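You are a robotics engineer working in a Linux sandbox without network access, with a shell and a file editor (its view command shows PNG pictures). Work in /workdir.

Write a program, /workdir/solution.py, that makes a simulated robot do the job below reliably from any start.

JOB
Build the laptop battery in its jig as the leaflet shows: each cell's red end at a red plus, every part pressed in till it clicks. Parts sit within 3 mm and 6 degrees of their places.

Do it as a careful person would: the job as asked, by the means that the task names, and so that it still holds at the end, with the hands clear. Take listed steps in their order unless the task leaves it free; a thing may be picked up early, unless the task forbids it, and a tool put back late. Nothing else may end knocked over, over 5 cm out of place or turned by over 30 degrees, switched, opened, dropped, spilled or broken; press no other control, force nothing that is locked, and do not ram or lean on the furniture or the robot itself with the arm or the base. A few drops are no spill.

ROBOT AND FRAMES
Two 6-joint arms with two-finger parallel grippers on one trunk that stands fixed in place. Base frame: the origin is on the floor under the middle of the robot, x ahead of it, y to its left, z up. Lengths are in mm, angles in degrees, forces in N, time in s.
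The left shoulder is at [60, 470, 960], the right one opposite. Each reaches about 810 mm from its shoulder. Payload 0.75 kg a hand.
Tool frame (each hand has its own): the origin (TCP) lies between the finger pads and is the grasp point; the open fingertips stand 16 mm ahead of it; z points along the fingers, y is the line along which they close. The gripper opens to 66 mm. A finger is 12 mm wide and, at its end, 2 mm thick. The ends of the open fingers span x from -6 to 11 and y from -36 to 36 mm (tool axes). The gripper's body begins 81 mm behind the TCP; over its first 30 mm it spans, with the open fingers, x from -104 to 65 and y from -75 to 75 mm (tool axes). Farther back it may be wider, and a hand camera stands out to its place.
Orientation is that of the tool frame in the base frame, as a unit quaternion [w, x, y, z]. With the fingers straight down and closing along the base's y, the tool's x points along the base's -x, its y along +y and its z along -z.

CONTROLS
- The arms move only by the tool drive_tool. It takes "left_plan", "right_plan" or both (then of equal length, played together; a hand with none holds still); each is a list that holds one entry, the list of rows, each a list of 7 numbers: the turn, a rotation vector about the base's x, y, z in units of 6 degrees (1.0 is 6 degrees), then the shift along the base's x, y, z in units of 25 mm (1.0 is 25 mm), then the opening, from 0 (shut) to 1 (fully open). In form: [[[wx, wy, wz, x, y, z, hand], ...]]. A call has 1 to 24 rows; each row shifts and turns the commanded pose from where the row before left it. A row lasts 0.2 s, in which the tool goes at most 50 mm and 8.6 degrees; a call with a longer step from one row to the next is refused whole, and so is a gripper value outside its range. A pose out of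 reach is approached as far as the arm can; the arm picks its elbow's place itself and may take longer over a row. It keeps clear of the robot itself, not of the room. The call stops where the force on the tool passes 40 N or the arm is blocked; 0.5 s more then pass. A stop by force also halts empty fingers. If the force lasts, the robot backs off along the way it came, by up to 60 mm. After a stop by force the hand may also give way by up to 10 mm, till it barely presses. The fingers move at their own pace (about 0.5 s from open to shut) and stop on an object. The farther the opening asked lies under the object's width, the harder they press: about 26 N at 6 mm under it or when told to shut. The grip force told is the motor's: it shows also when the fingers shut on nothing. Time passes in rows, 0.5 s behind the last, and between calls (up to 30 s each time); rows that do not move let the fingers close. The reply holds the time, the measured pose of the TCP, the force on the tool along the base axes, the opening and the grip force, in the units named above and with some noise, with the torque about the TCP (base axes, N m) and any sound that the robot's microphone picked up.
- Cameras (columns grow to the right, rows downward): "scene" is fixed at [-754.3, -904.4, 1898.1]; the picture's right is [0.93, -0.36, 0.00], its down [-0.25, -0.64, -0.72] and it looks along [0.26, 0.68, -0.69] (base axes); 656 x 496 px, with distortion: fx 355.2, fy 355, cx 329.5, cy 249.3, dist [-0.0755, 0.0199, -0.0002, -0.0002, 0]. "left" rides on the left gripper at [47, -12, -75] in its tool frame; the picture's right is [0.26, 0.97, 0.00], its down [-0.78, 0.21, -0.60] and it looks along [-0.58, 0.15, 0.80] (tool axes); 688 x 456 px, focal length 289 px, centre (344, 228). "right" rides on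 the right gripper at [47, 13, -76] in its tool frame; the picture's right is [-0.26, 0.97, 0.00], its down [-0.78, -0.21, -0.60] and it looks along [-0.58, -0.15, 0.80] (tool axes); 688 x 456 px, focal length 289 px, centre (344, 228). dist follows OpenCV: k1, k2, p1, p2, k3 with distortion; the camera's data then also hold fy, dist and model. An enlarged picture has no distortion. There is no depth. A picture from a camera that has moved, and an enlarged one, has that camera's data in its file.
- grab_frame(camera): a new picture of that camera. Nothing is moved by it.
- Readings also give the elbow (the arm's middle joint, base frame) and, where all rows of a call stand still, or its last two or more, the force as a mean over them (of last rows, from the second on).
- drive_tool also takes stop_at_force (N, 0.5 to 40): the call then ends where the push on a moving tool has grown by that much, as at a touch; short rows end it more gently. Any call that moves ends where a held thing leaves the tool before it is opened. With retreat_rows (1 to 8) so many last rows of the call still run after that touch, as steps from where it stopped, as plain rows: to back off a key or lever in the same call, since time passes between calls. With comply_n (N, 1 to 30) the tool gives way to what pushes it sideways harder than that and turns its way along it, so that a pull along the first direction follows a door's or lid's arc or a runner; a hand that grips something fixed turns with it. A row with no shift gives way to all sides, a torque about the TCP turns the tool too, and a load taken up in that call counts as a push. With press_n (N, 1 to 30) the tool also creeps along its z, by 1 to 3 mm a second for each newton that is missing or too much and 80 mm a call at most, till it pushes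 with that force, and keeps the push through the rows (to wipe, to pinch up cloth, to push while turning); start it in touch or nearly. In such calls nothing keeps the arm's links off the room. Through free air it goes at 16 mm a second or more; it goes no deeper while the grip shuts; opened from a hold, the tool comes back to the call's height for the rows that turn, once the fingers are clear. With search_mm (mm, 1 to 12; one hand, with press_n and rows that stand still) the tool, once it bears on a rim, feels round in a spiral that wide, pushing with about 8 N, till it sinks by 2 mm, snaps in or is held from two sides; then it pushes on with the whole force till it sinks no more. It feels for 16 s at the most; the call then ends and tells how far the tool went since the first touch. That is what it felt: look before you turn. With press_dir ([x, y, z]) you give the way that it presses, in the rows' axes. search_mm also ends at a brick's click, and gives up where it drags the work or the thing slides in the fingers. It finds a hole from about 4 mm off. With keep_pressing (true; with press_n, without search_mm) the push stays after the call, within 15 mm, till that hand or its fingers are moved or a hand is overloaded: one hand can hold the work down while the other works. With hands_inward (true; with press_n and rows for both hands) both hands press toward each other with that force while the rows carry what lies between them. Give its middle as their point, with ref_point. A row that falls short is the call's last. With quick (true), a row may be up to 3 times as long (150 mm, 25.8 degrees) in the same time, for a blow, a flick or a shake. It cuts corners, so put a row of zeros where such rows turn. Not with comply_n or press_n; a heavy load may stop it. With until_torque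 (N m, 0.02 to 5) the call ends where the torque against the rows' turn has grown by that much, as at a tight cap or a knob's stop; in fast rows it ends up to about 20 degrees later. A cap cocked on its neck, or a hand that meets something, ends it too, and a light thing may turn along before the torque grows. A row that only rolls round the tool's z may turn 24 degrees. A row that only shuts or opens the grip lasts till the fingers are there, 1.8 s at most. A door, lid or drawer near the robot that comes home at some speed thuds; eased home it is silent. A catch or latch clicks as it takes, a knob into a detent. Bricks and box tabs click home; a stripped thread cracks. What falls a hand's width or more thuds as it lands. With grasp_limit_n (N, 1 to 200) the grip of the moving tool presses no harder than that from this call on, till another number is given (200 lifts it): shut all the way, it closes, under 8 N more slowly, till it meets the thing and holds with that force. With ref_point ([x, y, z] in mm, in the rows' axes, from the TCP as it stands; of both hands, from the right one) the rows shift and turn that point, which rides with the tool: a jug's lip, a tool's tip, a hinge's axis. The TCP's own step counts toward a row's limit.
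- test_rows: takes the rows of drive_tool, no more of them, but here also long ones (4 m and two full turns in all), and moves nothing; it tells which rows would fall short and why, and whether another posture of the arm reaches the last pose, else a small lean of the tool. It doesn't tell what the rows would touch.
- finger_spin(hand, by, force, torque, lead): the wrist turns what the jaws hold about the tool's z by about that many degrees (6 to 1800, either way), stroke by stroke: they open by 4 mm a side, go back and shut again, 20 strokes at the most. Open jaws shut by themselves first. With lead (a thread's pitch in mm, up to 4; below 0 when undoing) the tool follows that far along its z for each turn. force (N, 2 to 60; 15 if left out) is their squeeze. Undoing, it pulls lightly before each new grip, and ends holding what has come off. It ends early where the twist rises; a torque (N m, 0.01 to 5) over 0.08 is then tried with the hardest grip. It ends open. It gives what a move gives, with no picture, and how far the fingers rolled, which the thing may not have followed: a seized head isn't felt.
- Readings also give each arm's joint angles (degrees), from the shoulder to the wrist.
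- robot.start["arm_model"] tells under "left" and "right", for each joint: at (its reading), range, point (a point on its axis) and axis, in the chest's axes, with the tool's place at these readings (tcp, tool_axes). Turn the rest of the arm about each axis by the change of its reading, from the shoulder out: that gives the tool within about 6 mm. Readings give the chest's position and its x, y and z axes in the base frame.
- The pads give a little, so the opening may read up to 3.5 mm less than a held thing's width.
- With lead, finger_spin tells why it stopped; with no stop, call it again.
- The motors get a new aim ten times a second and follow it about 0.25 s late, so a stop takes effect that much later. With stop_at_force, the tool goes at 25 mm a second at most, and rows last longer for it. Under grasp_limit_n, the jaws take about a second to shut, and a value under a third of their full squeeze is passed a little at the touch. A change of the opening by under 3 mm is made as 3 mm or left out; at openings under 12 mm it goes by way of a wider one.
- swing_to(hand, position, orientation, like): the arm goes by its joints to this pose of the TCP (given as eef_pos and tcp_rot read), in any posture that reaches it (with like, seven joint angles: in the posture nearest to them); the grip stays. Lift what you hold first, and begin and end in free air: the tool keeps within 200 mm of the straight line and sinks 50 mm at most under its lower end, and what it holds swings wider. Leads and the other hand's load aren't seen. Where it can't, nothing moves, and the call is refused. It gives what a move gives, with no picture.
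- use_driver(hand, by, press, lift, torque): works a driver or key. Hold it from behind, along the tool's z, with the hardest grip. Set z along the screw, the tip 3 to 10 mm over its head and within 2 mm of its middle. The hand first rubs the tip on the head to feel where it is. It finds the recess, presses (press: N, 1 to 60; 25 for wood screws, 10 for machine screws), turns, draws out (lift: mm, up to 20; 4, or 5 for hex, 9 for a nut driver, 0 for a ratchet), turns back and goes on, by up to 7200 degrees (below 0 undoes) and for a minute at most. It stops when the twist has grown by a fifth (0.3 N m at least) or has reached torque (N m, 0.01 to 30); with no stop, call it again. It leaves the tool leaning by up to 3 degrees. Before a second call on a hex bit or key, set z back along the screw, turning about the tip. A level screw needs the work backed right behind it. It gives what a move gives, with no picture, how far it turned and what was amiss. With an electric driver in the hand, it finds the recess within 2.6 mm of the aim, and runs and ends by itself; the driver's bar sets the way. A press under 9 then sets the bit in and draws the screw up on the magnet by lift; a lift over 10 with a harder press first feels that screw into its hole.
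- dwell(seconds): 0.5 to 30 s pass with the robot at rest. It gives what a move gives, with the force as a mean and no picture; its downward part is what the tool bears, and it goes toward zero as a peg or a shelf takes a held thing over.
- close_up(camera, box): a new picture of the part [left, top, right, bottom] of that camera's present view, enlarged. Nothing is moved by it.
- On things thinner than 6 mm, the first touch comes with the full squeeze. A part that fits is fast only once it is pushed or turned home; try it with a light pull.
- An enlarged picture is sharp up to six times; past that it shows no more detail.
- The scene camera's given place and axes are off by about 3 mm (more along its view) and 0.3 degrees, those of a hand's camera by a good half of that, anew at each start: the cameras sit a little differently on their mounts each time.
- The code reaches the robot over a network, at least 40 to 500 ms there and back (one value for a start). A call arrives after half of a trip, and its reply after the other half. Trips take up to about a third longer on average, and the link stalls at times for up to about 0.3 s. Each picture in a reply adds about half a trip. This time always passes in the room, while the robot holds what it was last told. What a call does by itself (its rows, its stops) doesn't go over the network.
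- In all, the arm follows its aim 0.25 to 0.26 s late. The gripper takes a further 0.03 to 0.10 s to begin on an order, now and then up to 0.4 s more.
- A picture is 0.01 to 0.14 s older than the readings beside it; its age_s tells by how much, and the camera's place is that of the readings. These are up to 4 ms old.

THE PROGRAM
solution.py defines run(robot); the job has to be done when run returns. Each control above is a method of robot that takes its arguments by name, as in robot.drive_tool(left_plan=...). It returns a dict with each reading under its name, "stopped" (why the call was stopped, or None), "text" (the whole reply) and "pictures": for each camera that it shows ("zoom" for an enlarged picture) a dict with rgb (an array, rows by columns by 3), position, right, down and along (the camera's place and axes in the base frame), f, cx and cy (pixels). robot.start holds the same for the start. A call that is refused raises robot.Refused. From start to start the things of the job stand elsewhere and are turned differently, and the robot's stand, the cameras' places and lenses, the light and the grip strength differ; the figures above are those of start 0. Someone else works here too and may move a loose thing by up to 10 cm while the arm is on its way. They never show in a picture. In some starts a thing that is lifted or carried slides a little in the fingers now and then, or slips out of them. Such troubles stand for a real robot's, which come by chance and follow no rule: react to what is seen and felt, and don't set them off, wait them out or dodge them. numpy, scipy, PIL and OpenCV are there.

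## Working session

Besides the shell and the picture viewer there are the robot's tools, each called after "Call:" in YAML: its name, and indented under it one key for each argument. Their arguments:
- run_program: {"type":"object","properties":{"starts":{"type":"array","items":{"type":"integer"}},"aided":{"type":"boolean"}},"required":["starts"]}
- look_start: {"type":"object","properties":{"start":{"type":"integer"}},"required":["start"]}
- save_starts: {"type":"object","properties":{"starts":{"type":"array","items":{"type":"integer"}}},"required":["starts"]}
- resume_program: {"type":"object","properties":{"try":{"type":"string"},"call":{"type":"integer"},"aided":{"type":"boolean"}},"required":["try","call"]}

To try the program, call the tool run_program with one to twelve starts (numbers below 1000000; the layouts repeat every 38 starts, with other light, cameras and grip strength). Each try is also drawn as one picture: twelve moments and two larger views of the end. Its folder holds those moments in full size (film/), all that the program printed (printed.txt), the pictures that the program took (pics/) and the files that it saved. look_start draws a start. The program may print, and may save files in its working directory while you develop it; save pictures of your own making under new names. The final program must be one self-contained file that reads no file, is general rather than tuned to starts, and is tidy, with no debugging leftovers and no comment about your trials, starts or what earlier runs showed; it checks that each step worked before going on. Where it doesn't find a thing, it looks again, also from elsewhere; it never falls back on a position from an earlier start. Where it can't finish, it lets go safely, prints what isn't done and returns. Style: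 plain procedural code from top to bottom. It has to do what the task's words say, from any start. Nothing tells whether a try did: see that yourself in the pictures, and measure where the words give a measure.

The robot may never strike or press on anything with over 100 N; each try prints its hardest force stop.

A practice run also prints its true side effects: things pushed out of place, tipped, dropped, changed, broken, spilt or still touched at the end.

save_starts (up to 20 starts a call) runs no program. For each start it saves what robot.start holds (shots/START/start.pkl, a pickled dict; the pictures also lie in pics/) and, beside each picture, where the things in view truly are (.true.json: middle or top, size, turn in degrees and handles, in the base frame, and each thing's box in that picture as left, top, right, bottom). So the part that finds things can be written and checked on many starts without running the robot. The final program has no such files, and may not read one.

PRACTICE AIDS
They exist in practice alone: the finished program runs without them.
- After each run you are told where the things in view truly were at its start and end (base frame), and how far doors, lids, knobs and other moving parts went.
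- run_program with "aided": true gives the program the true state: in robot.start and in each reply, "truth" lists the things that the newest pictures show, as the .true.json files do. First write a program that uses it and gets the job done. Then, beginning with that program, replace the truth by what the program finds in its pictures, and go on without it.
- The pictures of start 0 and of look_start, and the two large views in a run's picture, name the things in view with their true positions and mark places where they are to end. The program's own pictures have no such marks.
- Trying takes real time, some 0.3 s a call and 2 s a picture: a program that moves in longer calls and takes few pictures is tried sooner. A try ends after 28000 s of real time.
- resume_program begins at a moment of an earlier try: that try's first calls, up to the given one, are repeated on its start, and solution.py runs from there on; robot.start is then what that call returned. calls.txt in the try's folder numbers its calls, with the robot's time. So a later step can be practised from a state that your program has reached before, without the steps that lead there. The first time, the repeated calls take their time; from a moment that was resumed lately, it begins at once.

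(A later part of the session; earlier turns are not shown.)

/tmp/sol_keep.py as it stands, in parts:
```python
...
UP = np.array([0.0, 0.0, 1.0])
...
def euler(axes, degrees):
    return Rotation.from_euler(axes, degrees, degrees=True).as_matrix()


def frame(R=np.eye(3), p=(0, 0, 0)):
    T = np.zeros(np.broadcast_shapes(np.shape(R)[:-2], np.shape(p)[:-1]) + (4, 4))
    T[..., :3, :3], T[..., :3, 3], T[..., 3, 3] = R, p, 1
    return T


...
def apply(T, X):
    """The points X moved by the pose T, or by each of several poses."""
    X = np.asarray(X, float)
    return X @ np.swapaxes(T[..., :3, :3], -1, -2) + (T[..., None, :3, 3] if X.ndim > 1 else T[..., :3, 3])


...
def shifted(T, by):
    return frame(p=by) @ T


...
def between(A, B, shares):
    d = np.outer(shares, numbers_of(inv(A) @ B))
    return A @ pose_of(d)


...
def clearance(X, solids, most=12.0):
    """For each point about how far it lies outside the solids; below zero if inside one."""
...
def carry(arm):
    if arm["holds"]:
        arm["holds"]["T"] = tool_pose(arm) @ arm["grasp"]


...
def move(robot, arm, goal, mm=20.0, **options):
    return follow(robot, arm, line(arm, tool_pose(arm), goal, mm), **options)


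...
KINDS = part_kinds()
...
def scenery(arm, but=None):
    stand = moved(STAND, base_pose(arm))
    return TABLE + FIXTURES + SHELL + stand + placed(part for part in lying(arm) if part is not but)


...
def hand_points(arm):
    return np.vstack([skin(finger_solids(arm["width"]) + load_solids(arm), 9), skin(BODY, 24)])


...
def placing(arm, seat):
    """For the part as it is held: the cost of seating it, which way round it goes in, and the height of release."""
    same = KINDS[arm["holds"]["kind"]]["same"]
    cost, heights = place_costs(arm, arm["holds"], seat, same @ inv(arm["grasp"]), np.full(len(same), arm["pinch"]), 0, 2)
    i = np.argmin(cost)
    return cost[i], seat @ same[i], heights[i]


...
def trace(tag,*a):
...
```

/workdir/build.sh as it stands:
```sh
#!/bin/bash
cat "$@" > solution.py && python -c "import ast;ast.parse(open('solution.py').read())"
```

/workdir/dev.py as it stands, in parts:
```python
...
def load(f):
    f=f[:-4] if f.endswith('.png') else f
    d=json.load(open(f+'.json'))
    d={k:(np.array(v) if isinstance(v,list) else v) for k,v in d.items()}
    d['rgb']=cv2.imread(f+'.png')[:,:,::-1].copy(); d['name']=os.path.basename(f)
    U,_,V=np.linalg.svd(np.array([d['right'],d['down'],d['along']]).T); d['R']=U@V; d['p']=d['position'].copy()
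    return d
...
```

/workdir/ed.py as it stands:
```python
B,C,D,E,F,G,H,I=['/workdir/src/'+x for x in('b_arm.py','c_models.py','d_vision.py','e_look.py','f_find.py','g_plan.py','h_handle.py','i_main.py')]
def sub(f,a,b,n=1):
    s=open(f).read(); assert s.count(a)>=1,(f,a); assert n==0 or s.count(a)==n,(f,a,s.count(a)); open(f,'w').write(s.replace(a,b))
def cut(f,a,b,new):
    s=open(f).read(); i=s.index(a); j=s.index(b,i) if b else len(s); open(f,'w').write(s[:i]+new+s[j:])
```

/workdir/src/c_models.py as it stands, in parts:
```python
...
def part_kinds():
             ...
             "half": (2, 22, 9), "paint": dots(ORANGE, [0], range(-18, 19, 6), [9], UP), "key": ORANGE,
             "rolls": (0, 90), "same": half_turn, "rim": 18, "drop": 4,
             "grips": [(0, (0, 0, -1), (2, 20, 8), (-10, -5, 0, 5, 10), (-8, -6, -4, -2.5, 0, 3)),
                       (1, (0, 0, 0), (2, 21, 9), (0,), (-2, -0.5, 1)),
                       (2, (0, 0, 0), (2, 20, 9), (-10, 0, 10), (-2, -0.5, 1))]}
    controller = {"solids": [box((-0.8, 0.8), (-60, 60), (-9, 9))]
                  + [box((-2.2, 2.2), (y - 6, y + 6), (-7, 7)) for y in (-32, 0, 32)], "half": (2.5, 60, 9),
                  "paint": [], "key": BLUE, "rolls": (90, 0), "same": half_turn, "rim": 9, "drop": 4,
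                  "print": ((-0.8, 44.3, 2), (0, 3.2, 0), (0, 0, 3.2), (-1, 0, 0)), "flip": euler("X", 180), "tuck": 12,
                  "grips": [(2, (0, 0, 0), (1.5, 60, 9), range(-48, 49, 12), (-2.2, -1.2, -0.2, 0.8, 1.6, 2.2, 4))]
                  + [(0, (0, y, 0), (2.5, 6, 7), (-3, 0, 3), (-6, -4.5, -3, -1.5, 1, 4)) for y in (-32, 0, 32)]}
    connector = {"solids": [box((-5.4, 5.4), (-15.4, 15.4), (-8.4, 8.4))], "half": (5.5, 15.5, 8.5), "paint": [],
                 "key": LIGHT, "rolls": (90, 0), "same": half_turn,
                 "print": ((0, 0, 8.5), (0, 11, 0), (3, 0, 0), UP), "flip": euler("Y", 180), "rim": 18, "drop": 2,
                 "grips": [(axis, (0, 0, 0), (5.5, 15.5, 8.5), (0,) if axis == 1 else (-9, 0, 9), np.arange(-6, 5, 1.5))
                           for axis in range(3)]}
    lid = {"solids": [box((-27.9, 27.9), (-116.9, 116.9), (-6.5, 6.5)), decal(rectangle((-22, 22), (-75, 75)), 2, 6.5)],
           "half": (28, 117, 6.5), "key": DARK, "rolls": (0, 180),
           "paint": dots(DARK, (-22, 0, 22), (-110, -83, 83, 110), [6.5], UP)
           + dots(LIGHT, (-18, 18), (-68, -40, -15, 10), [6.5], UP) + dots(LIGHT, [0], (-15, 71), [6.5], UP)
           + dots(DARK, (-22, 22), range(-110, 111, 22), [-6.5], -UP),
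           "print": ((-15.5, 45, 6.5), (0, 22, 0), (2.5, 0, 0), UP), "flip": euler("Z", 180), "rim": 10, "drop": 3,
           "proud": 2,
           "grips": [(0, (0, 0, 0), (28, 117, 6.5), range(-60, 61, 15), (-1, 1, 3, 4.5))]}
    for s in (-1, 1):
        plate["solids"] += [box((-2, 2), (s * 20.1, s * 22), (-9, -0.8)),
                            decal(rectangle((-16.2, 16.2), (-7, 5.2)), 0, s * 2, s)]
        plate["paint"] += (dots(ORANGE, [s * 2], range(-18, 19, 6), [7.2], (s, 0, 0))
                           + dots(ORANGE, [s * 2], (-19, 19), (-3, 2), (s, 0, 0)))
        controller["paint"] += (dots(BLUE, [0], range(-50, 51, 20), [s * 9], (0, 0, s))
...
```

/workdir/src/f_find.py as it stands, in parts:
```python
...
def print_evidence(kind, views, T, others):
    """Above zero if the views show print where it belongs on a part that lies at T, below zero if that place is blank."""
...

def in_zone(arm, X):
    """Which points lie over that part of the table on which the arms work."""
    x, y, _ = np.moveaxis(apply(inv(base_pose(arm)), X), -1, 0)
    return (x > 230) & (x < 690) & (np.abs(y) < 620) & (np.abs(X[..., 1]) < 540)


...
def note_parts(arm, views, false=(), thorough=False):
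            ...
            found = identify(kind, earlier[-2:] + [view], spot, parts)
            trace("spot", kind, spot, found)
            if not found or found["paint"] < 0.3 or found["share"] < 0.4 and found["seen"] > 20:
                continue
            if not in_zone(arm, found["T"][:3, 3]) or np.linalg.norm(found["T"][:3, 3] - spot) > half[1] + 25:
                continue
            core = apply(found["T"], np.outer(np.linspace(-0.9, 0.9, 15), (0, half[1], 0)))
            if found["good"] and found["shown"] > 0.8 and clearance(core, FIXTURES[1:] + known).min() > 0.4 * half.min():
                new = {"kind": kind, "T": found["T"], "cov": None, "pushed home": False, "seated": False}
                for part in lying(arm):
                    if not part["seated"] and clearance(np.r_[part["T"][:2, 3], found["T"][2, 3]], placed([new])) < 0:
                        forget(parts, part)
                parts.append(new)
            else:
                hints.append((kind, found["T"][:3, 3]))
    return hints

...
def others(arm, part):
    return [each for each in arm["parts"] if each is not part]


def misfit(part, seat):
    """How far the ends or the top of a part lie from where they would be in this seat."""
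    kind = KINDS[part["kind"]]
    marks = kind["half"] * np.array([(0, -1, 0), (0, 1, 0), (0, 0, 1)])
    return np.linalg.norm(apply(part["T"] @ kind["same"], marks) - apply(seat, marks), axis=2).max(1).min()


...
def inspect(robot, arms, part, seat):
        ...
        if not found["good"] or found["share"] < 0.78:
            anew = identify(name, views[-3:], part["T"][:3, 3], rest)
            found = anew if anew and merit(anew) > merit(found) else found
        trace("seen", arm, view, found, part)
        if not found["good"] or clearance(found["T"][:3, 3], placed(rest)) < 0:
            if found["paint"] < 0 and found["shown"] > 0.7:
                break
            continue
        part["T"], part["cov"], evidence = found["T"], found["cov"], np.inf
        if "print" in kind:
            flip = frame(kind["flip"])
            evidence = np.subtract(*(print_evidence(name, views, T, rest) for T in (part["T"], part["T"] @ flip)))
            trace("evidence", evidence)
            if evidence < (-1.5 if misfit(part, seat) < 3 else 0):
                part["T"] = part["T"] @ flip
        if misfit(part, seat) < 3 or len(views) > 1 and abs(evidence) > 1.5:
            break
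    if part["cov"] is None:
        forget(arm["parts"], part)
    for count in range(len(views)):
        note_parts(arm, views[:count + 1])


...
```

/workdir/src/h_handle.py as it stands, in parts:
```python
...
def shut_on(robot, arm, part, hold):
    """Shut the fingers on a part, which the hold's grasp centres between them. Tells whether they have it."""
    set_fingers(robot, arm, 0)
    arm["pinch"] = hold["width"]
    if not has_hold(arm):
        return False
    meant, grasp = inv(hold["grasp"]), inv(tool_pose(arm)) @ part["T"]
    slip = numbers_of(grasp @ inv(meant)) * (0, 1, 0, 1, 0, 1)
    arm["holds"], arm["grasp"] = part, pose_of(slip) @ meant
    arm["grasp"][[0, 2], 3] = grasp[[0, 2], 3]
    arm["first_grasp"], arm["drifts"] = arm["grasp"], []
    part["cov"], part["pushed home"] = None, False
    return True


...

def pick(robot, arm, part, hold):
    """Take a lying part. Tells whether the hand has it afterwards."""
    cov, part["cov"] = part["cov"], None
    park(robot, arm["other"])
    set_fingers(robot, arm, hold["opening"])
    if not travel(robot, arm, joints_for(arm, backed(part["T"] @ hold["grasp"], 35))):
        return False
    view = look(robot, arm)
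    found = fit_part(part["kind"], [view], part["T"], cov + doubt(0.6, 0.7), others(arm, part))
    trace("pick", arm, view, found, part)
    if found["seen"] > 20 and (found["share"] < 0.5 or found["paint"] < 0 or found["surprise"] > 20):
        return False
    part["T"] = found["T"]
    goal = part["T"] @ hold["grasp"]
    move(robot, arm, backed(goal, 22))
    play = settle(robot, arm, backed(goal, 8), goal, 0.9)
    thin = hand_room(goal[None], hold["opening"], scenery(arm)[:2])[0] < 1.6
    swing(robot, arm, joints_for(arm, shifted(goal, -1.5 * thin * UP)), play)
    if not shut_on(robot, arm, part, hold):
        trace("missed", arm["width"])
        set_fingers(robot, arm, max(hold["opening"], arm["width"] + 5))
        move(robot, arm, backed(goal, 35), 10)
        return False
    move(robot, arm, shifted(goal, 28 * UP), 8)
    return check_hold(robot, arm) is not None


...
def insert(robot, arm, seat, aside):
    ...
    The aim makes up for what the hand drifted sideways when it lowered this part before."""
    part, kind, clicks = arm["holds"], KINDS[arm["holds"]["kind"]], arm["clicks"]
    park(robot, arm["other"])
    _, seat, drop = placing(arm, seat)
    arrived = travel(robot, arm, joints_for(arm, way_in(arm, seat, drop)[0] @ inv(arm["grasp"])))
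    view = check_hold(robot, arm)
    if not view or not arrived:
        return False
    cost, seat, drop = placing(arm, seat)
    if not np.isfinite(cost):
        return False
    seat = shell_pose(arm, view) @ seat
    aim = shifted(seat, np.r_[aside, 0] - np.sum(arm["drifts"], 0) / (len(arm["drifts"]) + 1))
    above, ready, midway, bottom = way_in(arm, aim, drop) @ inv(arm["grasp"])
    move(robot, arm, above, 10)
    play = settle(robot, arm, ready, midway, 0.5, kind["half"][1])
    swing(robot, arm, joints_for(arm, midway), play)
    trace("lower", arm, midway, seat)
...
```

```bash
cd /workdir && cat xlid.py && cat > /tmp/e2.py <<'E'
from ed import *
sub(F,'''def in_zone(arm, X):''','''def way_round(part, views, rest):
    """Above zero if the print on a part bears out its pose, below zero if the part lies the other way round."""
    kind = KINDS[part["kind"]]
    if "print" not in kind:
        return np.inf
    return np.subtract(*(print_evidence(part["kind"], views, T, rest) for T in (part["T"], part["T"] @ kind["flip"])))


def in_zone(arm, X):''')
cut(F,'''        part["T"], part["cov"], evidence = found["T"], found["cov"], np.inf''','''    if part["cov"] is None:
        forget''','''        part["T"], part["cov"] = found["T"], found["cov"]
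        evidence, laid = way_round(part, views, rest), misfit(part, seat) < 3
        trace("evidence", evidence)
        part["read"] = abs(evidence) > 1.5
        if evidence < 0 and (part["read"] or not laid):
            part["T"] = part["T"] @ kind["flip"]
        if misfit(part, seat) < 3 or len(views) > 1 and part["read"]:
            break
''')
sub(F,'''new = {"kind": kind, "T": found["T"], "cov": None, "pushed home": False, "seated": False}''','''new = {"kind": kind, "T": found["T"], "cov": None, "read": False, "pushed": False, "seated": False}''')
sub(H,'part["pushed home"]','part["pushed"]',0)
sub(I,'part["pushed home"]','part["pushed"]',0)
sub(C,'''"flip": euler("X", 180)''','''"flip": frame(euler("X", 180))''')
sub(C,'''"flip": euler("Y", 180)''','''"flip": frame(euler("Y", 180))''')
sub(C,'''"flip": euler("Z", 180)''','''"flip": frame(euler("Z", 180))''')
sub(H,'''    cost, seat, drop = placing(arm, seat)
    if not np.isfinite(cost):''','''    if not part["read"] and way_round(part, [view], others(arm, part)) < -1.5:
        trace("turned round in hand")
        arm["grasp"] = arm["first_grasp"] = arm["grasp"] @ kind["flip"]
        part["read"] = True
        carry(arm)
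        return False
    cost, seat, drop = placing(arm, seat)
    if not np.isfinite(cost):''')
sub(H,'''    move(robot, arm, shifted(goal, 28 * UP), 8)
''','''    move(robot, arm, lifted(arm, goal), 8)
''')
sub(H,'''def pick(robot, arm, part, hold):''','''def lifted(arm, pose):
    """The tool's pose with the part just off the ground, and clear of the board's near edge, over which it could roll."""
    inward = shifted(pose, (25, 0, 28))
    way = apply(between(pose, inward, (0.25, 0.5, 0.75, 1)), hand_points(arm))
    at_edge = abs(arm["holds"]["T"][0, 3] + 100) < 14
    return inward if at_edge and clearance(way, scenery(arm)[2:]).min() > 3 else shifted(pose, 28 * UP)


def pick(robot, arm, part, hold):''')
E
PYTHONPATH=/workdir python /tmp/e2.py && grep -n "evidence" src/*.py | cut -c1-150
```

```text
STEPS=STEPS[-1:]
PRESSES=PRESSES[:1]
_build=build
def build(robot,arms,kind,seat):
    global press
    class Done(Exception): pass
    def press(*a): raise Done()
    try: return _build(robot,arms,kind,seat)
    except Done: return True
_search=search
def search(robot,arms,kind,near,false):
    global COUNTS
    COUNTS={'lid':1}
    return _search(robot,arms,kind,near,false)
src/f_find.py:125:def print_evidence(kind, views, T, others):
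src/f_find.py:130:    evidence = 0.0
src/f_find.py:140:                evidence += np.clip(np.log(grain / 0.013 + 1e-6), -1, 2)
src/f_find.py:141:    return evidence
src/f_find.py:149:    return np.subtract(*(print_evidence(part["kind"], views, T, rest) for T in (part["T"], part["T"] @ kind["flip"])))
src/f_find.py:291:        evidence, laid = way_round(part, views, rest), misfit(part, seat) < 3
src/f_find.py:292:        trace("evidence", evidence)
src/f_find.py:293:        part["read"] = abs(evidence) > 1.5
src/f_find.py:294:        if evidence < 0 and (part["read"] or not laid):
```

```bash
cd /workdir && cat > /tmp/xflip.py <<'E'

_inspect=inspect
def inspect(robot,arms,part,seat):
    _inspect(robot,arms,part,seat)
    if not getattr(inspect,'done',0):
        inspect.done=1; part['T']=part['T']@KINDS['lid']['flip']; part['read']=False
E
./build.sh src/*.py xlid.py /tmp/xflip.py xc.py && echo ok
```

```text
ok
```

Call:
run_program:
  starts: [0,15,7]
  aided: true

```text
start 0: the program ran to its end; ended at 461 s after 214 calls; force stops 0; side effects: none; picture: runs/038_start0/film.png
truly, at the start (base frame, mm): controller board middle [382.0, -237.0, 750.0], turned -52.0 degrees; battery connector middle [366.0, -97.0, 753.0], turned 149.0 degrees; contact plate middle [428.0, -103.0, 757.0], turned -90.0 degrees; contact plate middle [428.0, -153.0, 757.0], turned -90.0 degrees; battery cell middle [470.0, 493.0, 749.0], turned 149.0 degrees; battery cell middle [468.0, 342.0, 757.0], turned 90.0 degrees; battery cell middle [521.0, 438.0, 749.0], turned 3.0 degrees; battery cell middle [366.0, 264.0, 757.0], turned 84.0 degrees; battery cell middle [468.0, 252.0, 757.0], turned -90.0 degrees; battery cell middle [573.0, 235.0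, 757.0], turned 22.0 degrees; battery lid middle [596.0, -113.0, 755.0], turned -95.0 degrees; battery shell middle [477.0, 72.0, 758.0], turned -90.0 degrees; battery parts board middle [513.0, 72.0, 748.0], turned -90.0 degrees
truly, at the end (base frame, mm): controller board middle [382.0, -237.0, 750.0], turned -52.0 degrees; battery connector middle [366.0, -97.0, 753.0], turned 149.0 degrees; contact plate middle [428.0, -103.0, 757.0], turned -90.0 degrees; contact plate middle [428.0, -153.0, 757.0], turned -90.0 degrees; battery cell middle [470.0, 493.0, 749.0], turned 149.0 degrees; battery cell middle [468.0, 342.0, 757.0], turned 90.0 degrees; battery cell middle [521.0, 438.0, 749.0], turned 3.0 degrees; battery cell middle [366.0, 264.0, 757.0], turned 84.0 degrees; battery cell middle [468.0, 252.0, 757.0], turned -90.0 degrees; battery cell middle [573.0, 235.0, 757.0], turned 22.0 degrees; battery lid middle [468.0, 72.0, 767.0], turned -90.0 degrees; yellow plug middle [662.0, -627.0, 745.0], turned -90.0 degrees
The battery is built.

start 15: the program ran to its end; ended at 187 s after 83 calls; force stops 0; side effects: none; picture: runs/038_start15/film.png
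truly, at the start (base frame, mm): controller board middle [540.0, -314.0, 750.0], turned 4.0 degrees; battery connector middle [308.0, -285.0, 752.0], turned -63.0 degrees; contact plate middle [378.0, -203.0, 757.0], turned -90.0 degrees; contact plate middle [378.0, -253.0, 757.0], turned -90.0 degrees; battery cell middle [335.0, 289.0, 757.0], turned 71.0 degrees; battery cell middle [376.0, 332.0, 749.0], turned 57.0 degrees; battery cell middle [487.0, 311.0, 754.0], turned 50.0 degrees; battery cell middle [368.0, 152.0, 757.0], turned 90.0 degrees; battery cell middle [418.0, 152.0, 757.0], turned -90.0 degrees; battery cell middle [511.0, 154.0, 757.0], turned -108.0 degrees; battery lid middle [529.0, -131.0, 755.0], turned 91.0 degrees; battery shell middle [427.0, -28.0, 758.0], turned -90.0 degrees; battery parts board middle [463.0, -28.0, 748.0], turned -90.0 degrees
truly, at the end (base frame, mm): controller board middle [540.0, -314.0, 750.0], turned 4.0 degrees; battery connector middle [308.0, -285.0, 752.0], turned -63.0 degrees; contact plate middle [378.0, -203.0, 757.0], turned -90.0 degrees; contact plate middle [378.0, -253.0, 757.0], turned -90.0 degrees; battery cell middle [335.0, 289.0, 757.0], turned 71.0 degrees; battery cell middle [376.0, 332.0, 749.0], turned 57.0 degrees; battery cell middle [487.0, 311.0, 754.0], turned 50.0 degrees; battery cell middle [368.0, 152.0, 757.0], turned 90.0 degrees; battery cell middle [418.0, 152.0, 757.0], turned -90.0 degrees; battery cell middle [511.0, 154.0, 757.0], turned -108.0 degrees; battery lid middle [418.0, -28.0, 768.0], turned 90.0 degrees
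The battery is built.

start 7: the program ran to its end; ended at 193 s after 83 calls; force stops 0; side effects: none; picture: runs/038_start7/film.png
truly, at the start (base frame, mm): controller board middle [300.0, -71.0, 750.0], turned 83.0 degrees; battery connector middle [289.0, -345.0, 745.0], turned -67.0 degrees; contact plate middle [328.0, -153.0, 757.0], turned -90.0 degrees; contact plate middle [328.0, -203.0, 757.0], turned -90.0 degrees; battery cell middle [285.0, 327.0, 757.0], turned -90.0 degrees; battery cell middle [368.0, 292.0, 757.0], turned 90.0 degrees; battery cell middle [418.0, 292.0, 757.0], turned -90.0 degrees; battery cell middle [269.0, 166.0, 757.0], turned -58.0 degrees; battery cell middle [368.0, 202.0, 757.0], turned -90.0 degrees; battery cell middle [418.0, 202.0, 757.0], turned -90.0 degrees; battery lid middle [492.0, 36.0, 755.0], turned -100.0 degrees; battery shell middle [377.0, 22.0, 758.0], turned -90.0 degrees; battery parts board middle [413.0, 22.0, 748.0], turned -90.0 degrees
truly, at the end (base frame, mm): controller board middle [300.0, -71.0, 750.0], turned 83.0 degrees; contact plate middle [328.0, -153.0, 757.0], turned -90.0 degrees; battery cell middle [285.0, 327.0, 757.0], turned -90.0 degrees; battery cell middle [368.0, 292.0, 757.0], turned 90.0 degrees; battery cell middle [418.0, 292.0, 757.0], turned -90.0 degrees; battery cell middle [368.0, 202.0, 757.0], turned -90.0 degrees; battery cell middle [418.0, 202.0, 757.0], turned -90.0 degrees; battery lid middle [368.0, 22.0, 767.0], turned 90.0 degrees; yellow plug middle [563.0, -677.0, 745.0], turned -90.0 degrees
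The battery is built.
```

```bash
cd /workdir && for s in 0 15 7; do echo "## $s"; grep -v "look \|settle\| spot\|push\|search\|mount\|jig" runs/038_start$s/trace.txt | cut -c1-170 | grep "PLAN\|turned\|evidence\|snap\|!!"; done; python - <<'E'
import pickle,cv2,numpy as np
ims=[]
for s in (15,7):
    f=open('runs/038_start%d/log.pkl'%s,'rb'); L=[]
    try:
        while 1: L.append(pickle.load(f))
    except EOFError: pass
    h=[l for l in L if l[0]=='held']
    ims+=[cv2.imdecode(x[3]['png'],1)[...,::-1] for x in h[:2]]
cv2.imwrite('/tmp/m.png',np.vstack([np.hstack(ims[:2]),np.hstack(ims[2:4])]))
E
```

```text
## 0
35 evidence -1.944854787774832
38 evidence 3.5140573230238443
38 PLAN lid [ 128.59 -185.32    5.76] 10.0 r w56 tip[0, 31, 1] a[0.0, -0.7, -0.7] | l w56 tip[0, 0, 1] a[0.0, 0.0, 1.0] @[-126, 16, 95] | r w56 tip[0, -30, -1] a[0.0, 0.5
56 PLAN lid [ 123.16 -185.37   31.98] 9.5 r w56 tip[0, 31, 1] a[-0.0, -0.7, -0.7] | l w56 tip[0, 0, 1] a[0.0, 0.0, 1.0] @[-56, -75, 135] | r w56 tip[0, -30, -1] a[0.0, 0.
81 PLAN lid [-55.35 -75.02 136.41] 5.1 l w56 tip[0, 0, 0] a[-0.0, 0.0, 1.0] | r w56 tip[0, -30, -1] a[0.0, 0.5, -0.9] @[-56, -150, 135]
106 PLAN lid [ -59.1  -149.61  136.1 ] 0.4 r w56 tip[0, -30, 0] a[0.0, 0.5, -0.9]
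109 turned round in hand
109 PLAN lid [-0.78  2.14 42.63] 9.5 r w56 tip[0, 30, 0] a[-0.0, -0.5, -0.9] | l w56 tip[0, 0, 1] a[0.0, 0.0, 1.0] @[-55, -73, 135] | r w56 tip[0, -30, -1] a[0.0, 0.5, -0
134 PLAN lid [-53.96 -75.05 134.14] 5.1 l w56 tip[0, 0, 1] a[0.0, 0.0, 1.0] | r w56 tip[0, -30, -1] a[0.0, 0.5, -0.9] @[-57, -60, 135]
158 PLAN lid [-57.93 -58.85 134.75] 0.4 r w56 tip[0, -30, 0] a[-0.0, 0.5, -0.9]
179 PLAN lid [ 0.62  3.04 38.37] 0.4 r w56 tip[0, -30, 0] a[-0.0, 0.5, -0.9]
203   !! ['heard: snap'] None right [  0.51 -29.96  18.52] [-0.1 -2.6 18.9]
## 15
35 evidence -1.9436049154995407
38 evidence 3.458511950824412
38 PLAN lid [ 111.08 -103.09    6.36] 0.1 r w56 tip[0, 0, -1] a[0.0, 0.3, -1.0]
50 PLAN lid [ 109.46 -103.59   32.9 ] 0.0 r w56 tip[0, 0, 0] a[0.0, 0.3, -1.0]
## 7
31 evidence -2.149613288160291
33 evidence 4.4903435861887155
33 PLAN lid [124.08  13.74   6.25] 1.0 l w56 tip[0, 0, -1] a[0.0, 0.3, -1.0]
48 PLAN lid [124.69  13.46  35.32] 0.7 l w56 tip[0, 0, 0] a[-0.0, 0.3, -1.0]
73   !! ['heard: snap'] None left [ 0.26 -0.18 18.47] [ 4.9 -6.5 20.4]
```

View /tmp/m.png

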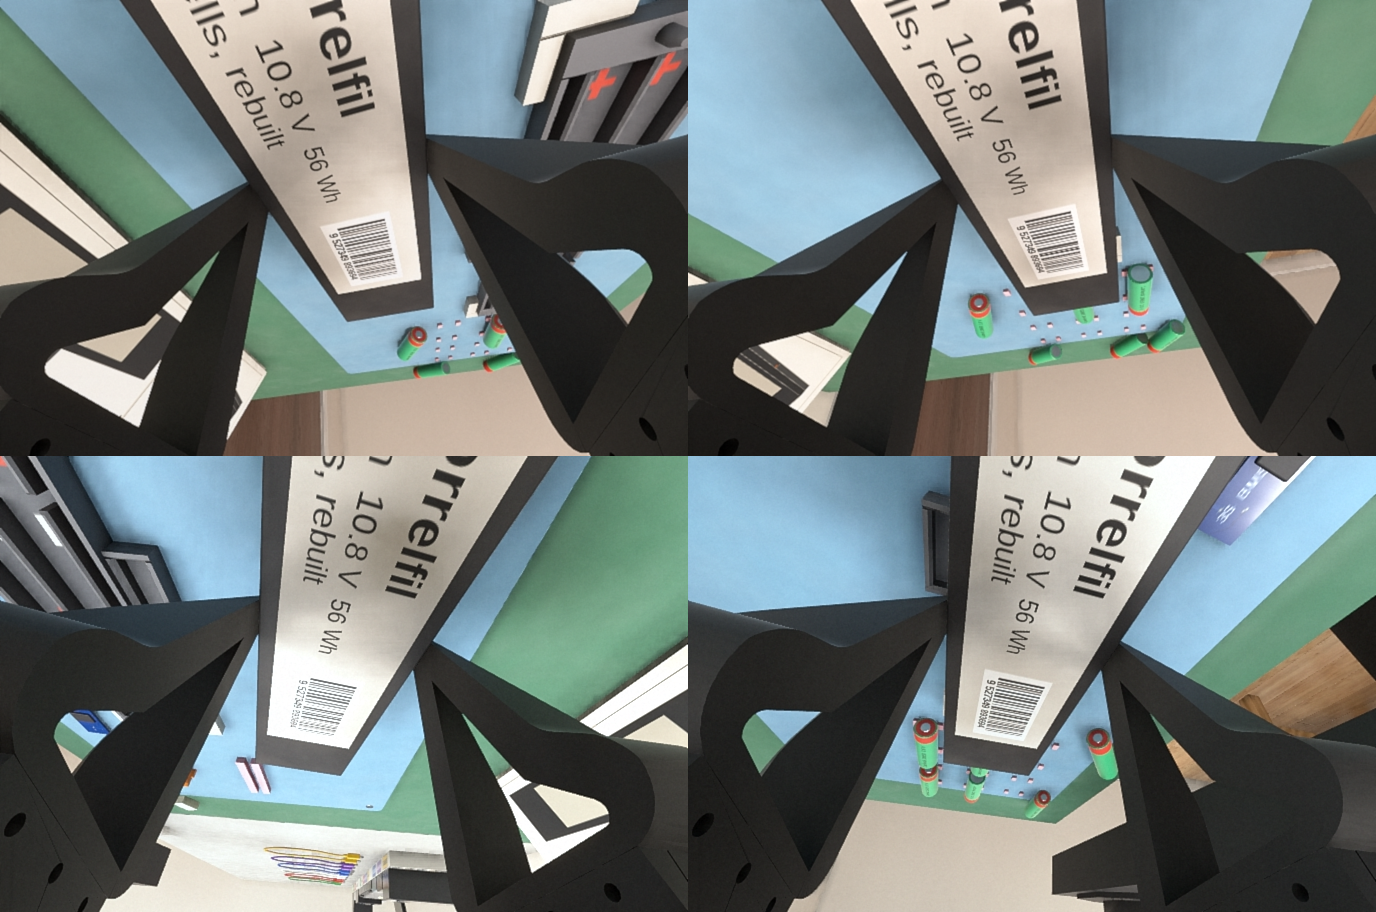

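```bash
cd /workdir && cat > /tmp/e3.py <<'E'
from ed import *
cut(F,'''        part["T"], part["cov"] = found["T"], found["cov"]
        evidence, laid''','''    if part["cov"] is None:
        forget''','''        part["T"], part["cov"] = found["T"], found["cov"]
        part["proof"] = way_round(part, views, rest)
        trace("evidence", part["proof"])
        if part["proof"] < (-1.5 if misfit(part, seat) < 3 else 0):
            part["T"], part["proof"] = part["T"] @ kind["flip"], -part["proof"]
        if misfit(part, seat) < 3 or len(views) > 1 and part["proof"] > 1.5:
            break
''')
sub(F,'"read": False,','"proof": 0.0,')
sub(H,'''    if not part["read"] and way_round(part, [view], others(arm, part)) < -1.5:''','''    if part["proof"] < 1.5 and part["proof"] + way_round(part, [view], others(arm, part)) < -0.5:''')
sub(H,'''        part["read"] = True
''','''        part["proof"] = np.inf
''')
E
PYTHONPATH=/workdir python /tmp/e3.py && sed -i "s/part\['read'\]=False/part['proof']=0/" /tmp/xflip.py && ./build.sh src/*.py xlid.py /tmp/xflip.py xc.py && echo ok
```

```text
ok
```

Call:
run_program:
  starts: [15,7]
  aided: true

```text
start 15: the program ran to its end; ended at 216 s after 95 calls; force stops 0; side effects: none; picture: runs/039_start15/film.png
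truly, at the start (base frame, mm): controller board middle [540.0, -314.0, 750.0], turned 4.0 degrees; battery connector middle [308.0, -285.0, 752.0], turned -63.0 degrees; contact plate middle [378.0, -203.0, 757.0], turned -90.0 degrees; contact plate middle [378.0, -253.0, 757.0], turned -90.0 degrees; battery cell middle [335.0, 289.0, 757.0], turned 71.0 degrees; battery cell middle [376.0, 332.0, 749.0], turned 57.0 degrees; battery cell middle [487.0, 311.0, 754.0], turned 50.0 degrees; battery cell middle [368.0, 152.0, 757.0], turned 90.0 degrees; battery cell middle [418.0, 152.0, 757.0], turned -90.0 degrees; battery cell middle [511.0, 154.0, 757.0], turned -108.0 degrees; battery lid middle [529.0, -131.0, 755.0], turned 91.0 degrees; battery shell middle [427.0, -28.0, 758.0], turned -90.0 degrees; battery parts board middle [463.0, -28.0, 748.0], turned -90.0 degrees
truly, at the end (base frame, mm): controller board middle [540.0, -314.0, 750.0], turned 4.0 degrees; battery connector middle [308.0, -285.0, 752.0], turned -63.0 degrees; contact plate middle [378.0, -203.0, 757.0], turned -90.0 degrees; contact plate middle [378.0, -253.0, 757.0], turned -90.0 degrees; battery cell middle [376.0, 332.0, 749.0], turned 57.0 degrees; battery cell middle [487.0, 311.0, 754.0], turned 50.0 degrees; battery cell middle [368.0, 152.0, 757.0], turned 90.0 degrees; battery cell middle [418.0, 152.0, 757.0], turned -90.0 degrees; battery cell middle [511.0, 154.0, 757.0], turned -108.0 degrees; battery lid middle [418.0, -28.0, 768.0], turned -90.0 degrees; yellow plug middle [612.0, -727.0, 745.0], turned -90.0 degrees
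The battery is built.

start 7: the program ran to its end; ended at 204 s after 84 calls; force stops 0; side effects: none; picture: runs/039_start7/film.png
truly, at the start (base frame, mm): controller board middle [300.0, -71.0, 750.0], turned 83.0 degrees; battery connector middle [289.0, -345.0, 745.0], turned -67.0 degrees; contact plate middle [328.0, -153.0, 757.0], turned -90.0 degrees; contact plate middle [328.0, -203.0, 757.0], turned -90.0 degrees; battery cell middle [285.0, 327.0, 757.0], turned -90.0 degrees; battery cell middle [368.0, 292.0, 757.0], turned 90.0 degrees; battery cell middle [418.0, 292.0, 757.0], turned -90.0 degrees; battery cell middle [269.0, 166.0, 757.0], turned -58.0 degrees; battery cell middle [368.0, 202.0, 757.0], turned -90.0 degrees; battery cell middle [418.0, 202.0, 757.0], turned -90.0 degrees; battery lid middle [492.0, 36.0, 755.0], turned -100.0 degrees; battery shell middle [377.0, 22.0, 758.0], turned -90.0 degrees; battery parts board middle [413.0, 22.0, 748.0], turned -90.0 degrees
truly, at the end (base frame, mm): controller board middle [300.0, -71.0, 750.0], turned 83.0 degrees; battery connector middle [289.0, -345.0, 745.0], turned -67.0 degrees; contact plate middle [328.0, -153.0, 757.0], turned -90.0 degrees; contact plate middle [328.0, -203.0, 757.0], turned -90.0 degrees; battery cell middle [285.0, 327.0, 757.0], turned -90.0 degrees; battery cell middle [368.0, 292.0, 757.0], turned 90.0 degrees; battery cell middle [418.0, 292.0, 757.0], turned -90.0 degrees; battery cell middle [368.0, 202.0, 757.0], turned -90.0 degrees; battery cell middle [418.0, 202.0, 757.0], turned -90.0 degrees; battery lid middle [368.0, 22.0, 767.0], turned -90.0 degrees; yellow plug middle [563.0, -677.0, 745.0], turned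 -90.0 degrees
The battery is built.
```

```bash
cd /workdir && ./build.sh src/*.py xc.py && cat > sm.sh <<'E'
#!/bin/bash
# anomalies in a run's trace
for d in runs/$1*; do echo "#### $d snaps $(grep -c snap $d/trace.txt) | $(cat $d/printed.txt | tr '\n' ' ') | $(grep 'seen lid' $d/trace.txt | tail -n 1 | sed 's/.*true/true/') | calls/step $(grep ===== $d/trace.txt | awk '{printf "%d ", $1-p; p=$1}')"; grep -E "!!|GONE|missed|put down|draw |turned round|BADLOOK|^[0-9]+ in [3-9]" $d/trace.txt | grep -v "\['heard: snap'\] None" | sed 's/; the commanded pose is now the measured one//' | cut -c1-${2:-150}; done
E
echo ok
```

```text
ok
```

Call:
run_program:
  starts: [114,121,122,125,126,127,128,129,130,131,132,133]
  aided: true

```text
start 114: the program ran to its end; ended at 1494 s after 776 calls; force stops 0; side effects: none; picture: runs/040_start114/film.png
truly, at the start (base frame, mm): controller board middle [382.0, -237.0, 750.0], turned -52.0 degrees; battery connector middle [366.0, -97.0, 753.0], turned 149.0 degrees; contact plate middle [428.0, -103.0, 757.0], turned -90.0 degrees; contact plate middle [428.0, -153.0, 757.0], turned -90.0 degrees; battery cell middle [470.0, 493.0, 749.0], turned 149.0 degrees; battery cell middle [468.0, 342.0, 757.0], turned 90.0 degrees; battery cell middle [521.0, 438.0, 749.0], turned 3.0 degrees; battery cell middle [366.0, 264.0, 757.0], turned 84.0 degrees; battery cell middle [468.0, 252.0, 757.0], turned -90.0 degrees; battery cell middle [573.0, 235.0, 757.0], turned 22.0 degrees; battery lid middle [596.0, -113.0, 755.0], turned -95.0 degrees; battery shell middle [477.0, 72.0, 758.0], turned -90.0 degrees; battery parts board middle [513.0, 72.0, 748.0], turned -90.0 degrees
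truly, at the end (base frame, mm): battery connector middle [505.0, 72.0, 760.0], turned -90.0 degrees; battery lid middle [468.0, 72.0, 767.0], turned -90.0 degrees
The battery is built.

start 121: the program ran to its end; ended at 1539 s after 803 calls; force stops 0; side effects: none; picture: runs/040_start121/film.png
truly, at the start (base frame, mm): controller board middle [300.0, -71.0, 750.0], turned 83.0 degrees; battery connector middle [289.0, -345.0, 745.0], turned -67.0 degrees; contact plate middle [328.0, -153.0, 757.0], turned -90.0 degrees; contact plate middle [328.0, -203.0, 757.0], turned -90.0 degrees; battery cell middle [285.0, 327.0, 757.0], turned -90.0 degrees; battery cell middle [368.0, 292.0, 757.0], turned 90.0 degrees; battery cell middle [418.0, 292.0, 757.0], turned -90.0 degrees; battery cell middle [270.0, 166.0, 757.0], turned -58.0 degrees; battery cell middle [368.0, 202.0, 757.0], turned -90.0 degrees; battery cell middle [418.0, 202.0, 757.0], turned -90.0 degrees; battery lid middle [492.0, 36.0, 755.0], turned -100.0 degrees; battery shell middle [377.0, 22.0, 758.0], turned -90.0 degrees; battery parts board middle [413.0, 22.0, 748.0], turned -90.0 degrees; battery leaflet middle [760.0, 19.0, 873.0], turned -92.0 degrees
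truly, at the end (base frame, mm): battery connector middle [406.0, 21.0, 760.0], turned -90.0 degrees; battery lid middle [369.0, 21.0, 767.0], turned -90.0 degrees; yellow plug middle [562.0, -677.0, 745.0], turned -90.0 degrees
The battery is built.

start 122: the program ran to its end; ended at 1663 s after 819 calls; force stops 0; side effects: none; picture: runs/040_start122/film.png
truly, at the start (base frame, mm): controller board middle [310.0, -113.0, 749.0], turned -84.0 degrees; battery connector middle [348.0, 61.0, 753.0], turned 117.0 degrees; contact plate middle [378.0, -153.0, 757.0], turned -90.0 degrees; contact plate middle [378.0, -203.0, 757.0], turned -90.0 degrees; battery cell middle [366.0, 385.0, 749.0], turned -124.0 degrees; battery cell middle [424.0, 336.0, 758.0], turned 71.0 degrees; battery cell middle [541.0, 299.0, 757.0], turned -100.0 degrees; battery cell middle [321.0, 196.0, 757.0], turned 56.0 degrees; battery cell middle [418.0, 202.0, 757.0], turned -90.0 degrees; battery cell middle [496.0, 190.0, 757.0], turned 147.0 degrees; battery lid middle [581.0, -85.0, 755.0], turned 89.0 degrees; battery shell middle [427.0, 22.0, 758.0], turned -90.0 degrees; battery parts board middle [463.0, 22.0, 748.0], turned -90.0 degrees
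truly, at the end (base frame, mm): battery connector middle [455.0, 21.0, 760.0], turned -90.0 degrees; battery lid middle [418.0, 21.0, 767.0], turned -90.0 degrees; yellow plug middle [612.0, -677.0, 745.0], turned -90.0 degrees
The battery is built.

start 125: the program ran to its end; ended at 1540 s after 754 calls; force stops 0; side effects: none; picture: runs/040_start125/film.png
truly, at the start (base frame, mm): controller board middle [551.0, -184.0, 750.0], turned -124.0 degrees; battery connector middle [316.0, -195.0, 753.0], turned 36.0 degrees; contact plate middle [378.0, -153.0, 757.0], turned -90.0 degrees; contact plate middle [378.0, -203.0, 757.0], turned -90.0 degrees; battery cell middle [364.0, 389.0, 749.0], turned 152.0 degrees; battery cell middle [418.0, 292.0, 757.0], turned 90.0 degrees; battery cell middle [495.0, 377.0, 749.0], turned 9.0 degrees; battery cell middle [368.0, 202.0, 757.0], turned 90.0 degrees; battery cell middle [418.0, 202.0, 757.0], turned -90.0 degrees; battery cell middle [468.0, 202.0, 757.0], turned -90.0 degrees; battery lid middle [537.0, 107.0, 755.0], turned 98.0 degrees; battery shell middle [427.0, 22.0, 758.0], turned -90.0 degrees; battery parts board middle [463.0, 22.0, 748.0], turned -90.0 degrees
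truly, at the end (base frame, mm): battery connector middle [456.0, 22.0, 760.0], turned -90.0 degrees; battery lid middle [419.0, 22.0, 767.0], turned -90.0 degrees; yellow plug middle [613.0, -677.0, 745.0], turned -90.0 degrees
The battery is built.

start 126: the program ran to its end; ended at 1471 s after 766 calls; force stops 0; side effects: none; picture: runs/040_start126/film.png
truly, at the start (base frame, mm): controller board middle [321.0, -336.0, 750.0], turned 85.0 degrees; battery connector middle [366.0, -144.0, 753.0], turned 83.0 degrees; contact plate middle [378.0, -203.0, 757.0], turned -90.0 degrees; contact plate middle [378.0, -253.0, 757.0], turned -90.0 degrees; battery cell middle [300.0, 380.0, 749.0], turned -170.0 degrees; battery cell middle [418.0, 242.0, 757.0], turned 90.0 degrees; battery cell middle [476.0, 308.0, 754.0], turned 140.0 degrees; battery cell middle [368.0, 152.0, 757.0], turned 90.0 degrees; battery cell middle [418.0, 152.0, 757.0], turned -90.0 degrees; battery cell middle [468.0, 152.0, 757.0], turned -90.0 degrees; battery lid middle [587.0, -215.0, 755.0], turned 39.0 degrees; battery shell middle [427.0, -28.0, 758.0], turned -90.0 degrees; battery parts board middle [463.0, -28.0, 748.0], turned -90.0 degrees
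truly, at the end (base frame, mm): controller board middle [441.0, -27.0, 760.0], turned -90.0 degrees; battery connector middle [455.0, -27.0, 760.0], turned -90.0 degrees; contact plate middle [414.0, -63.0, 760.0], turned -90.0 degrees; contact plate middle [414.0, 8.0, 760.0], turned 90.0 degrees; battery cell middle [403.0, 44.0, 760.0], turned -90.0 degrees; battery cell middle [403.0, -98.0, 760.0], turned -90.0 degrees; battery cell middle [403.0, -27.0, 760.0], turned -90.0 degrees; battery cell middle [425.0, 44.0, 760.0], turned -90.0 degrees; battery cell middle [425.0, -98.0, 760.0], turned -90.0 degrees; battery cell middle [425.0, -27.0, 760.0], turned -90.0 degrees; battery lid middle [418.0, -27.0, 767.0], turned -90.0 degrees; yellow plug middle [613.0, -727.0, 745.0], turned -90.0 degrees
The battery is built.

start 127: the program ran to its end; ended at 1541 s after 754 calls; force stops 0; side effects: none; picture: runs/040_start127/film.png
truly, at the start (base frame, mm): controller board middle [336.0, -171.0, 750.0], turned 89.0 degrees; battery connector middle [553.0, -225.0, 753.0], turned 120.0 degrees; contact plate middle [378.0, -203.0, 757.0], turned -90.0 degrees; contact plate middle [378.0, -253.0, 757.0], turned -90.0 degrees; battery cell middle [374.0, 300.0, 756.0], turned 76.0 degrees; battery cell middle [418.0, 242.0, 757.0], turned 90.0 degrees; battery cell middle [452.0, 330.0, 749.0], turned -35.0 degrees; battery cell middle [345.0, 148.0, 757.0], turned 165.0 degrees; battery cell middle [418.0, 152.0, 757.0], turned -90.0 degrees; battery cell middle [468.0, 152.0, 757.0], turned -90.0 degrees; battery lid middle [591.0, 144.0, 755.0], turned 133.0 degrees; battery shell middle [427.0, -28.0, 758.0], turned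 -90.0 degrees; battery parts board middle [463.0, -28.0, 748.0], turned -90.0 degrees
truly, at the end (base frame, mm): battery connector middle [456.0, -28.0, 760.0], turned -89.0 degrees; battery lid middle [419.0, -28.0, 767.0], turned -90.0 degrees
The battery is built.

start 128: the program ran to its end; ended at 1328 s after 724 calls; force stops 0; side effects: none; picture: runs/040_start128/film.png
truly, at the start (base frame, mm): controller board middle [368.0, -314.0, 746.0], turned -13.0 degrees; battery connector middle [302.0, 7.0, 753.0], turned 13.0 degrees; contact plate middle [328.0, -153.0, 757.0], turned -90.0 degrees; contact plate middle [328.0, -203.0, 757.0], turned -90.0 degrees; battery cell middle [334.0, 388.0, 749.0], turned 149.0 degrees; battery cell middle [368.0, 292.0, 757.0], turned 90.0 degrees; battery cell middle [418.0, 292.0, 757.0], turned -90.0 degrees; battery cell middle [318.0, 202.0, 757.0], turned 90.0 degrees; battery cell middle [368.0, 202.0, 757.0], turned -90.0 degrees; battery cell middle [430.0, 195.0, 757.0], turned 14.0 degrees; battery lid middle [497.0, -143.0, 755.0], turned -91.0 degrees; battery shell middle [377.0, 22.0, 758.0], turned -90.0 degrees; battery parts board middle [413.0, 22.0, 748.0], turned -90.0 degrees
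truly, at the end (base frame, mm): battery connector middle [406.0, 22.0, 760.0], turned 90.0 degrees; battery lid middle [369.0, 22.0, 767.0], turned -90.0 degrees; yellow plug middle [562.0, -677.0, 745.0], turned -90.0 degrees
The battery is built.

start 129: the program ran to its end; ended at 1466 s after 755 calls; force stops 0; side effects: none; picture: runs/040_start129/film.png
truly, at the start (base frame, mm): controller board middle [540.0, -314.0, 750.0], turned 4.0 degrees; battery connector middle [308.0, -285.0, 752.0], turned -63.0 degrees; contact plate middle [378.0, -203.0, 757.0], turned -90.0 degrees; contact plate middle [378.0, -253.0, 757.0], turned -90.0 degrees; battery cell middle [335.0, 289.0, 757.0], turned 71.0 degrees; battery cell middle [376.0, 332.0, 749.0], turned 57.0 degrees; battery cell middle [487.0, 311.0, 754.0], turned 50.0 degrees; battery cell middle [368.0, 152.0, 757.0], turned 90.0 degrees; battery cell middle [418.0, 152.0, 757.0], turned -90.0 degrees; battery cell middle [511.0, 154.0, 757.0], turned -108.0 degrees; battery lid middle [529.0, -131.0, 755.0], turned 91.0 degrees; battery shell middle [427.0, -28.0, 758.0], turned -90.0 degrees; battery parts board middle [463.0, -28.0, 748.0], turned -90.0 degrees
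truly, at the end (base frame, mm): controller board middle [440.0, -28.0, 760.0], turned -90.0 degrees; battery connector middle [455.0, -29.0, 760.0], turned -90.0 degrees; contact plate middle [414.0, -64.0, 760.0], turned 89.0 degrees; contact plate middle [414.0, 7.0, 760.0], turned 90.0 degrees; battery cell middle [403.0, -99.0, 760.0], turned -90.0 degrees; battery cell middle [403.0, 43.0, 760.0], turned -90.0 degrees; battery cell middle [403.0, -28.0, 760.0], turned -90.0 degrees; battery cell middle [425.0, -28.0, 760.0], turned -90.0 degrees; battery cell middle [425.0, -99.0, 760.0], turned -90.0 degrees; battery cell middle [425.0, 43.0, 760.0], turned -91.0 degrees; battery lid middle [418.0, -28.0, 767.0], turned -90.0 degrees; yellow plug middle [612.0, -727.0, 745.0], turned -90.0 degrees
The battery is built.

start 130: the program ran to its end; ended at 1747 s after 834 calls; force stops 0; side effects: none; picture: runs/040_start130/film.png
truly, at the start (base frame, mm): controller board middle [289.0, 57.0, 750.0], turned 74.0 degrees; battery connector middle [463.0, -202.0, 753.0], turned -26.0 degrees; contact plate middle [328.0, -103.0, 757.0], turned -90.0 degrees; contact plate middle [328.0, -153.0, 757.0], turned -90.0 degrees; battery cell middle [268.0, 440.0, 749.0], turned 101.0 degrees; battery cell middle [368.0, 342.0, 757.0], turned 90.0 degrees; battery cell middle [380.0, 435.0, 749.0], turned -85.0 degrees; battery cell middle [318.0, 252.0, 757.0], turned 90.0 degrees; battery cell middle [368.0, 252.0, 757.0], turned -90.0 degrees; battery cell middle [448.0, 238.0, 757.0], turned 141.0 degrees; battery lid middle [567.0, 193.0, 754.0], turned 110.0 degrees; battery shell middle [377.0, 72.0, 758.0], turned -90.0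 degrees; battery parts board middle [413.0, 72.0, 748.0], turned -90.0 degrees
truly, at the end (base frame, mm): battery connector middle [405.0, 72.0, 760.0], turned -90.0 degrees; battery lid middle [368.0, 72.0, 767.0], turned -90.0 degrees; yellow plug middle [562.0, -627.0, 745.0], turned -90.0 degrees
The battery is built.

start 131: the program ran to its end; ended at 1471 s after 757 calls; force stops 0; side effects: none; picture: runs/040_start131/film.png
truly, at the start (base frame, mm): controller board middle [557.0, -202.0, 750.0], turned -81.0 degrees; battery connector middle [332.0, -75.0, 753.0], turned 170.0 degrees; contact plate middle [378.0, -153.0, 757.0], turned -90.0 degrees; contact plate middle [378.0, -203.0, 757.0], turned -90.0 degrees; battery cell middle [318.0, 284.0, 757.0], turned 10.0 degrees; battery cell middle [418.0, 292.0, 757.0], turned 90.0 degrees; battery cell middle [477.0, 344.0, 757.0], turned 110.0 degrees; battery cell middle [328.0, 166.0, 757.0], turned -122.0 degrees; battery cell middle [418.0, 202.0, 757.0], turned -90.0 degrees; battery cell middle [468.0, 202.0, 757.0], turned -90.0 degrees; battery lid middle [576.0, 147.0, 755.0], turned 96.0 degrees; battery shell middle [427.0, 22.0, 758.0], turned -90.0 degrees; battery parts board middle [463.0, 22.0, 748.0], turned -90.0 degrees
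truly, at the end (base frame, mm): battery connector middle [455.0, 22.0, 760.0], turned -90.0 degrees; battery lid middle [418.0, 22.0, 767.0], turned -90.0 degrees; yellow plug middle [612.0, -677.0, 745.0], turned -90.0 degrees
The battery is built.

start 132: the program ran to its end; ended at 1505 s after 785 calls; force stops 0; side effects: none; picture: runs/040_start132/film.png
truly, at the start (base frame, mm): controller board middle [589.0, -260.0, 750.0], turned -31.0 degrees; battery connector middle [380.0, -267.0, 753.0], turned -98.0 degrees; contact plate middle [428.0, -153.0, 757.0], turned -90.0 degrees; contact plate middle [428.0, -203.0, 757.0], turned -90.0 degrees; battery cell middle [396.0, 283.0, 757.0], turned -145.0 degrees; battery cell middle [468.0, 292.0, 757.0], turned 90.0 degrees; battery cell middle [522.0, 387.0, 749.0], turned 106.0 degrees; battery cell middle [371.0, 188.0, 757.0], turned 50.0 degrees; battery cell middle [468.0, 202.0, 757.0], turned -90.0 degrees; battery cell middle [518.0, 202.0, 757.0], turned -90.0 degrees; battery lid middle [640.0, 183.0, 755.0], turned 66.0 degrees; battery shell middle [477.0, 22.0, 758.0], turned -90.0 degrees; battery parts board middle [513.0, 22.0, 748.0], turned -90.0 degrees
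truly, at the end (base frame, mm): battery connector middle [506.0, 22.0, 760.0], turned -90.0 degrees; battery lid middle [469.0, 22.0, 767.0], turned -90.0 degrees
The battery is built.

start 133: the program ran to its end; ended at 1523 s after 762 calls; force stops 0; side effects: none; picture: runs/040_start133/film.png
truly, at the start (base frame, mm): controller board middle [533.0, -224.0, 750.0], turned -100.0 degrees; battery connector middle [295.0, -162.0, 745.0], turned -116.0 degrees; contact plate middle [378.0, -203.0, 757.0], turned -90.0 degrees; contact plate middle [378.0, -253.0, 757.0], turned -90.0 degrees; battery cell middle [340.0, 321.0, 753.0], turned 110.0 degrees; battery cell middle [418.0, 242.0, 757.0], turned 90.0 degrees; battery cell middle [450.0, 335.0, 749.0], turned 100.0 degrees; battery cell middle [321.0, 193.0, 757.0], turned -91.0 degrees; battery cell middle [418.0, 152.0, 757.0], turned -90.0 degrees; battery cell middle [468.0, 152.0, 757.0], turned -90.0 degrees; battery lid middle [590.0, 105.0, 755.0], turned -122.0 degrees; battery shell middle [427.0, -28.0, 758.0], turned -90.0 degrees; battery parts board middle [463.0, -28.0, 748.0], turned -90.0 degrees
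truly, at the end (base frame, mm): controller board middle [441.0, -28.0, 760.0], turned -90.0 degrees; battery connector middle [455.0, -28.0, 760.0], turned -89.0 degrees; battery lid middle [418.0, -28.0, 767.0], turned -90.0 degrees; yellow plug middle [613.0, -727.0, 745.0], turned -90.0 degrees
The battery is built.
```

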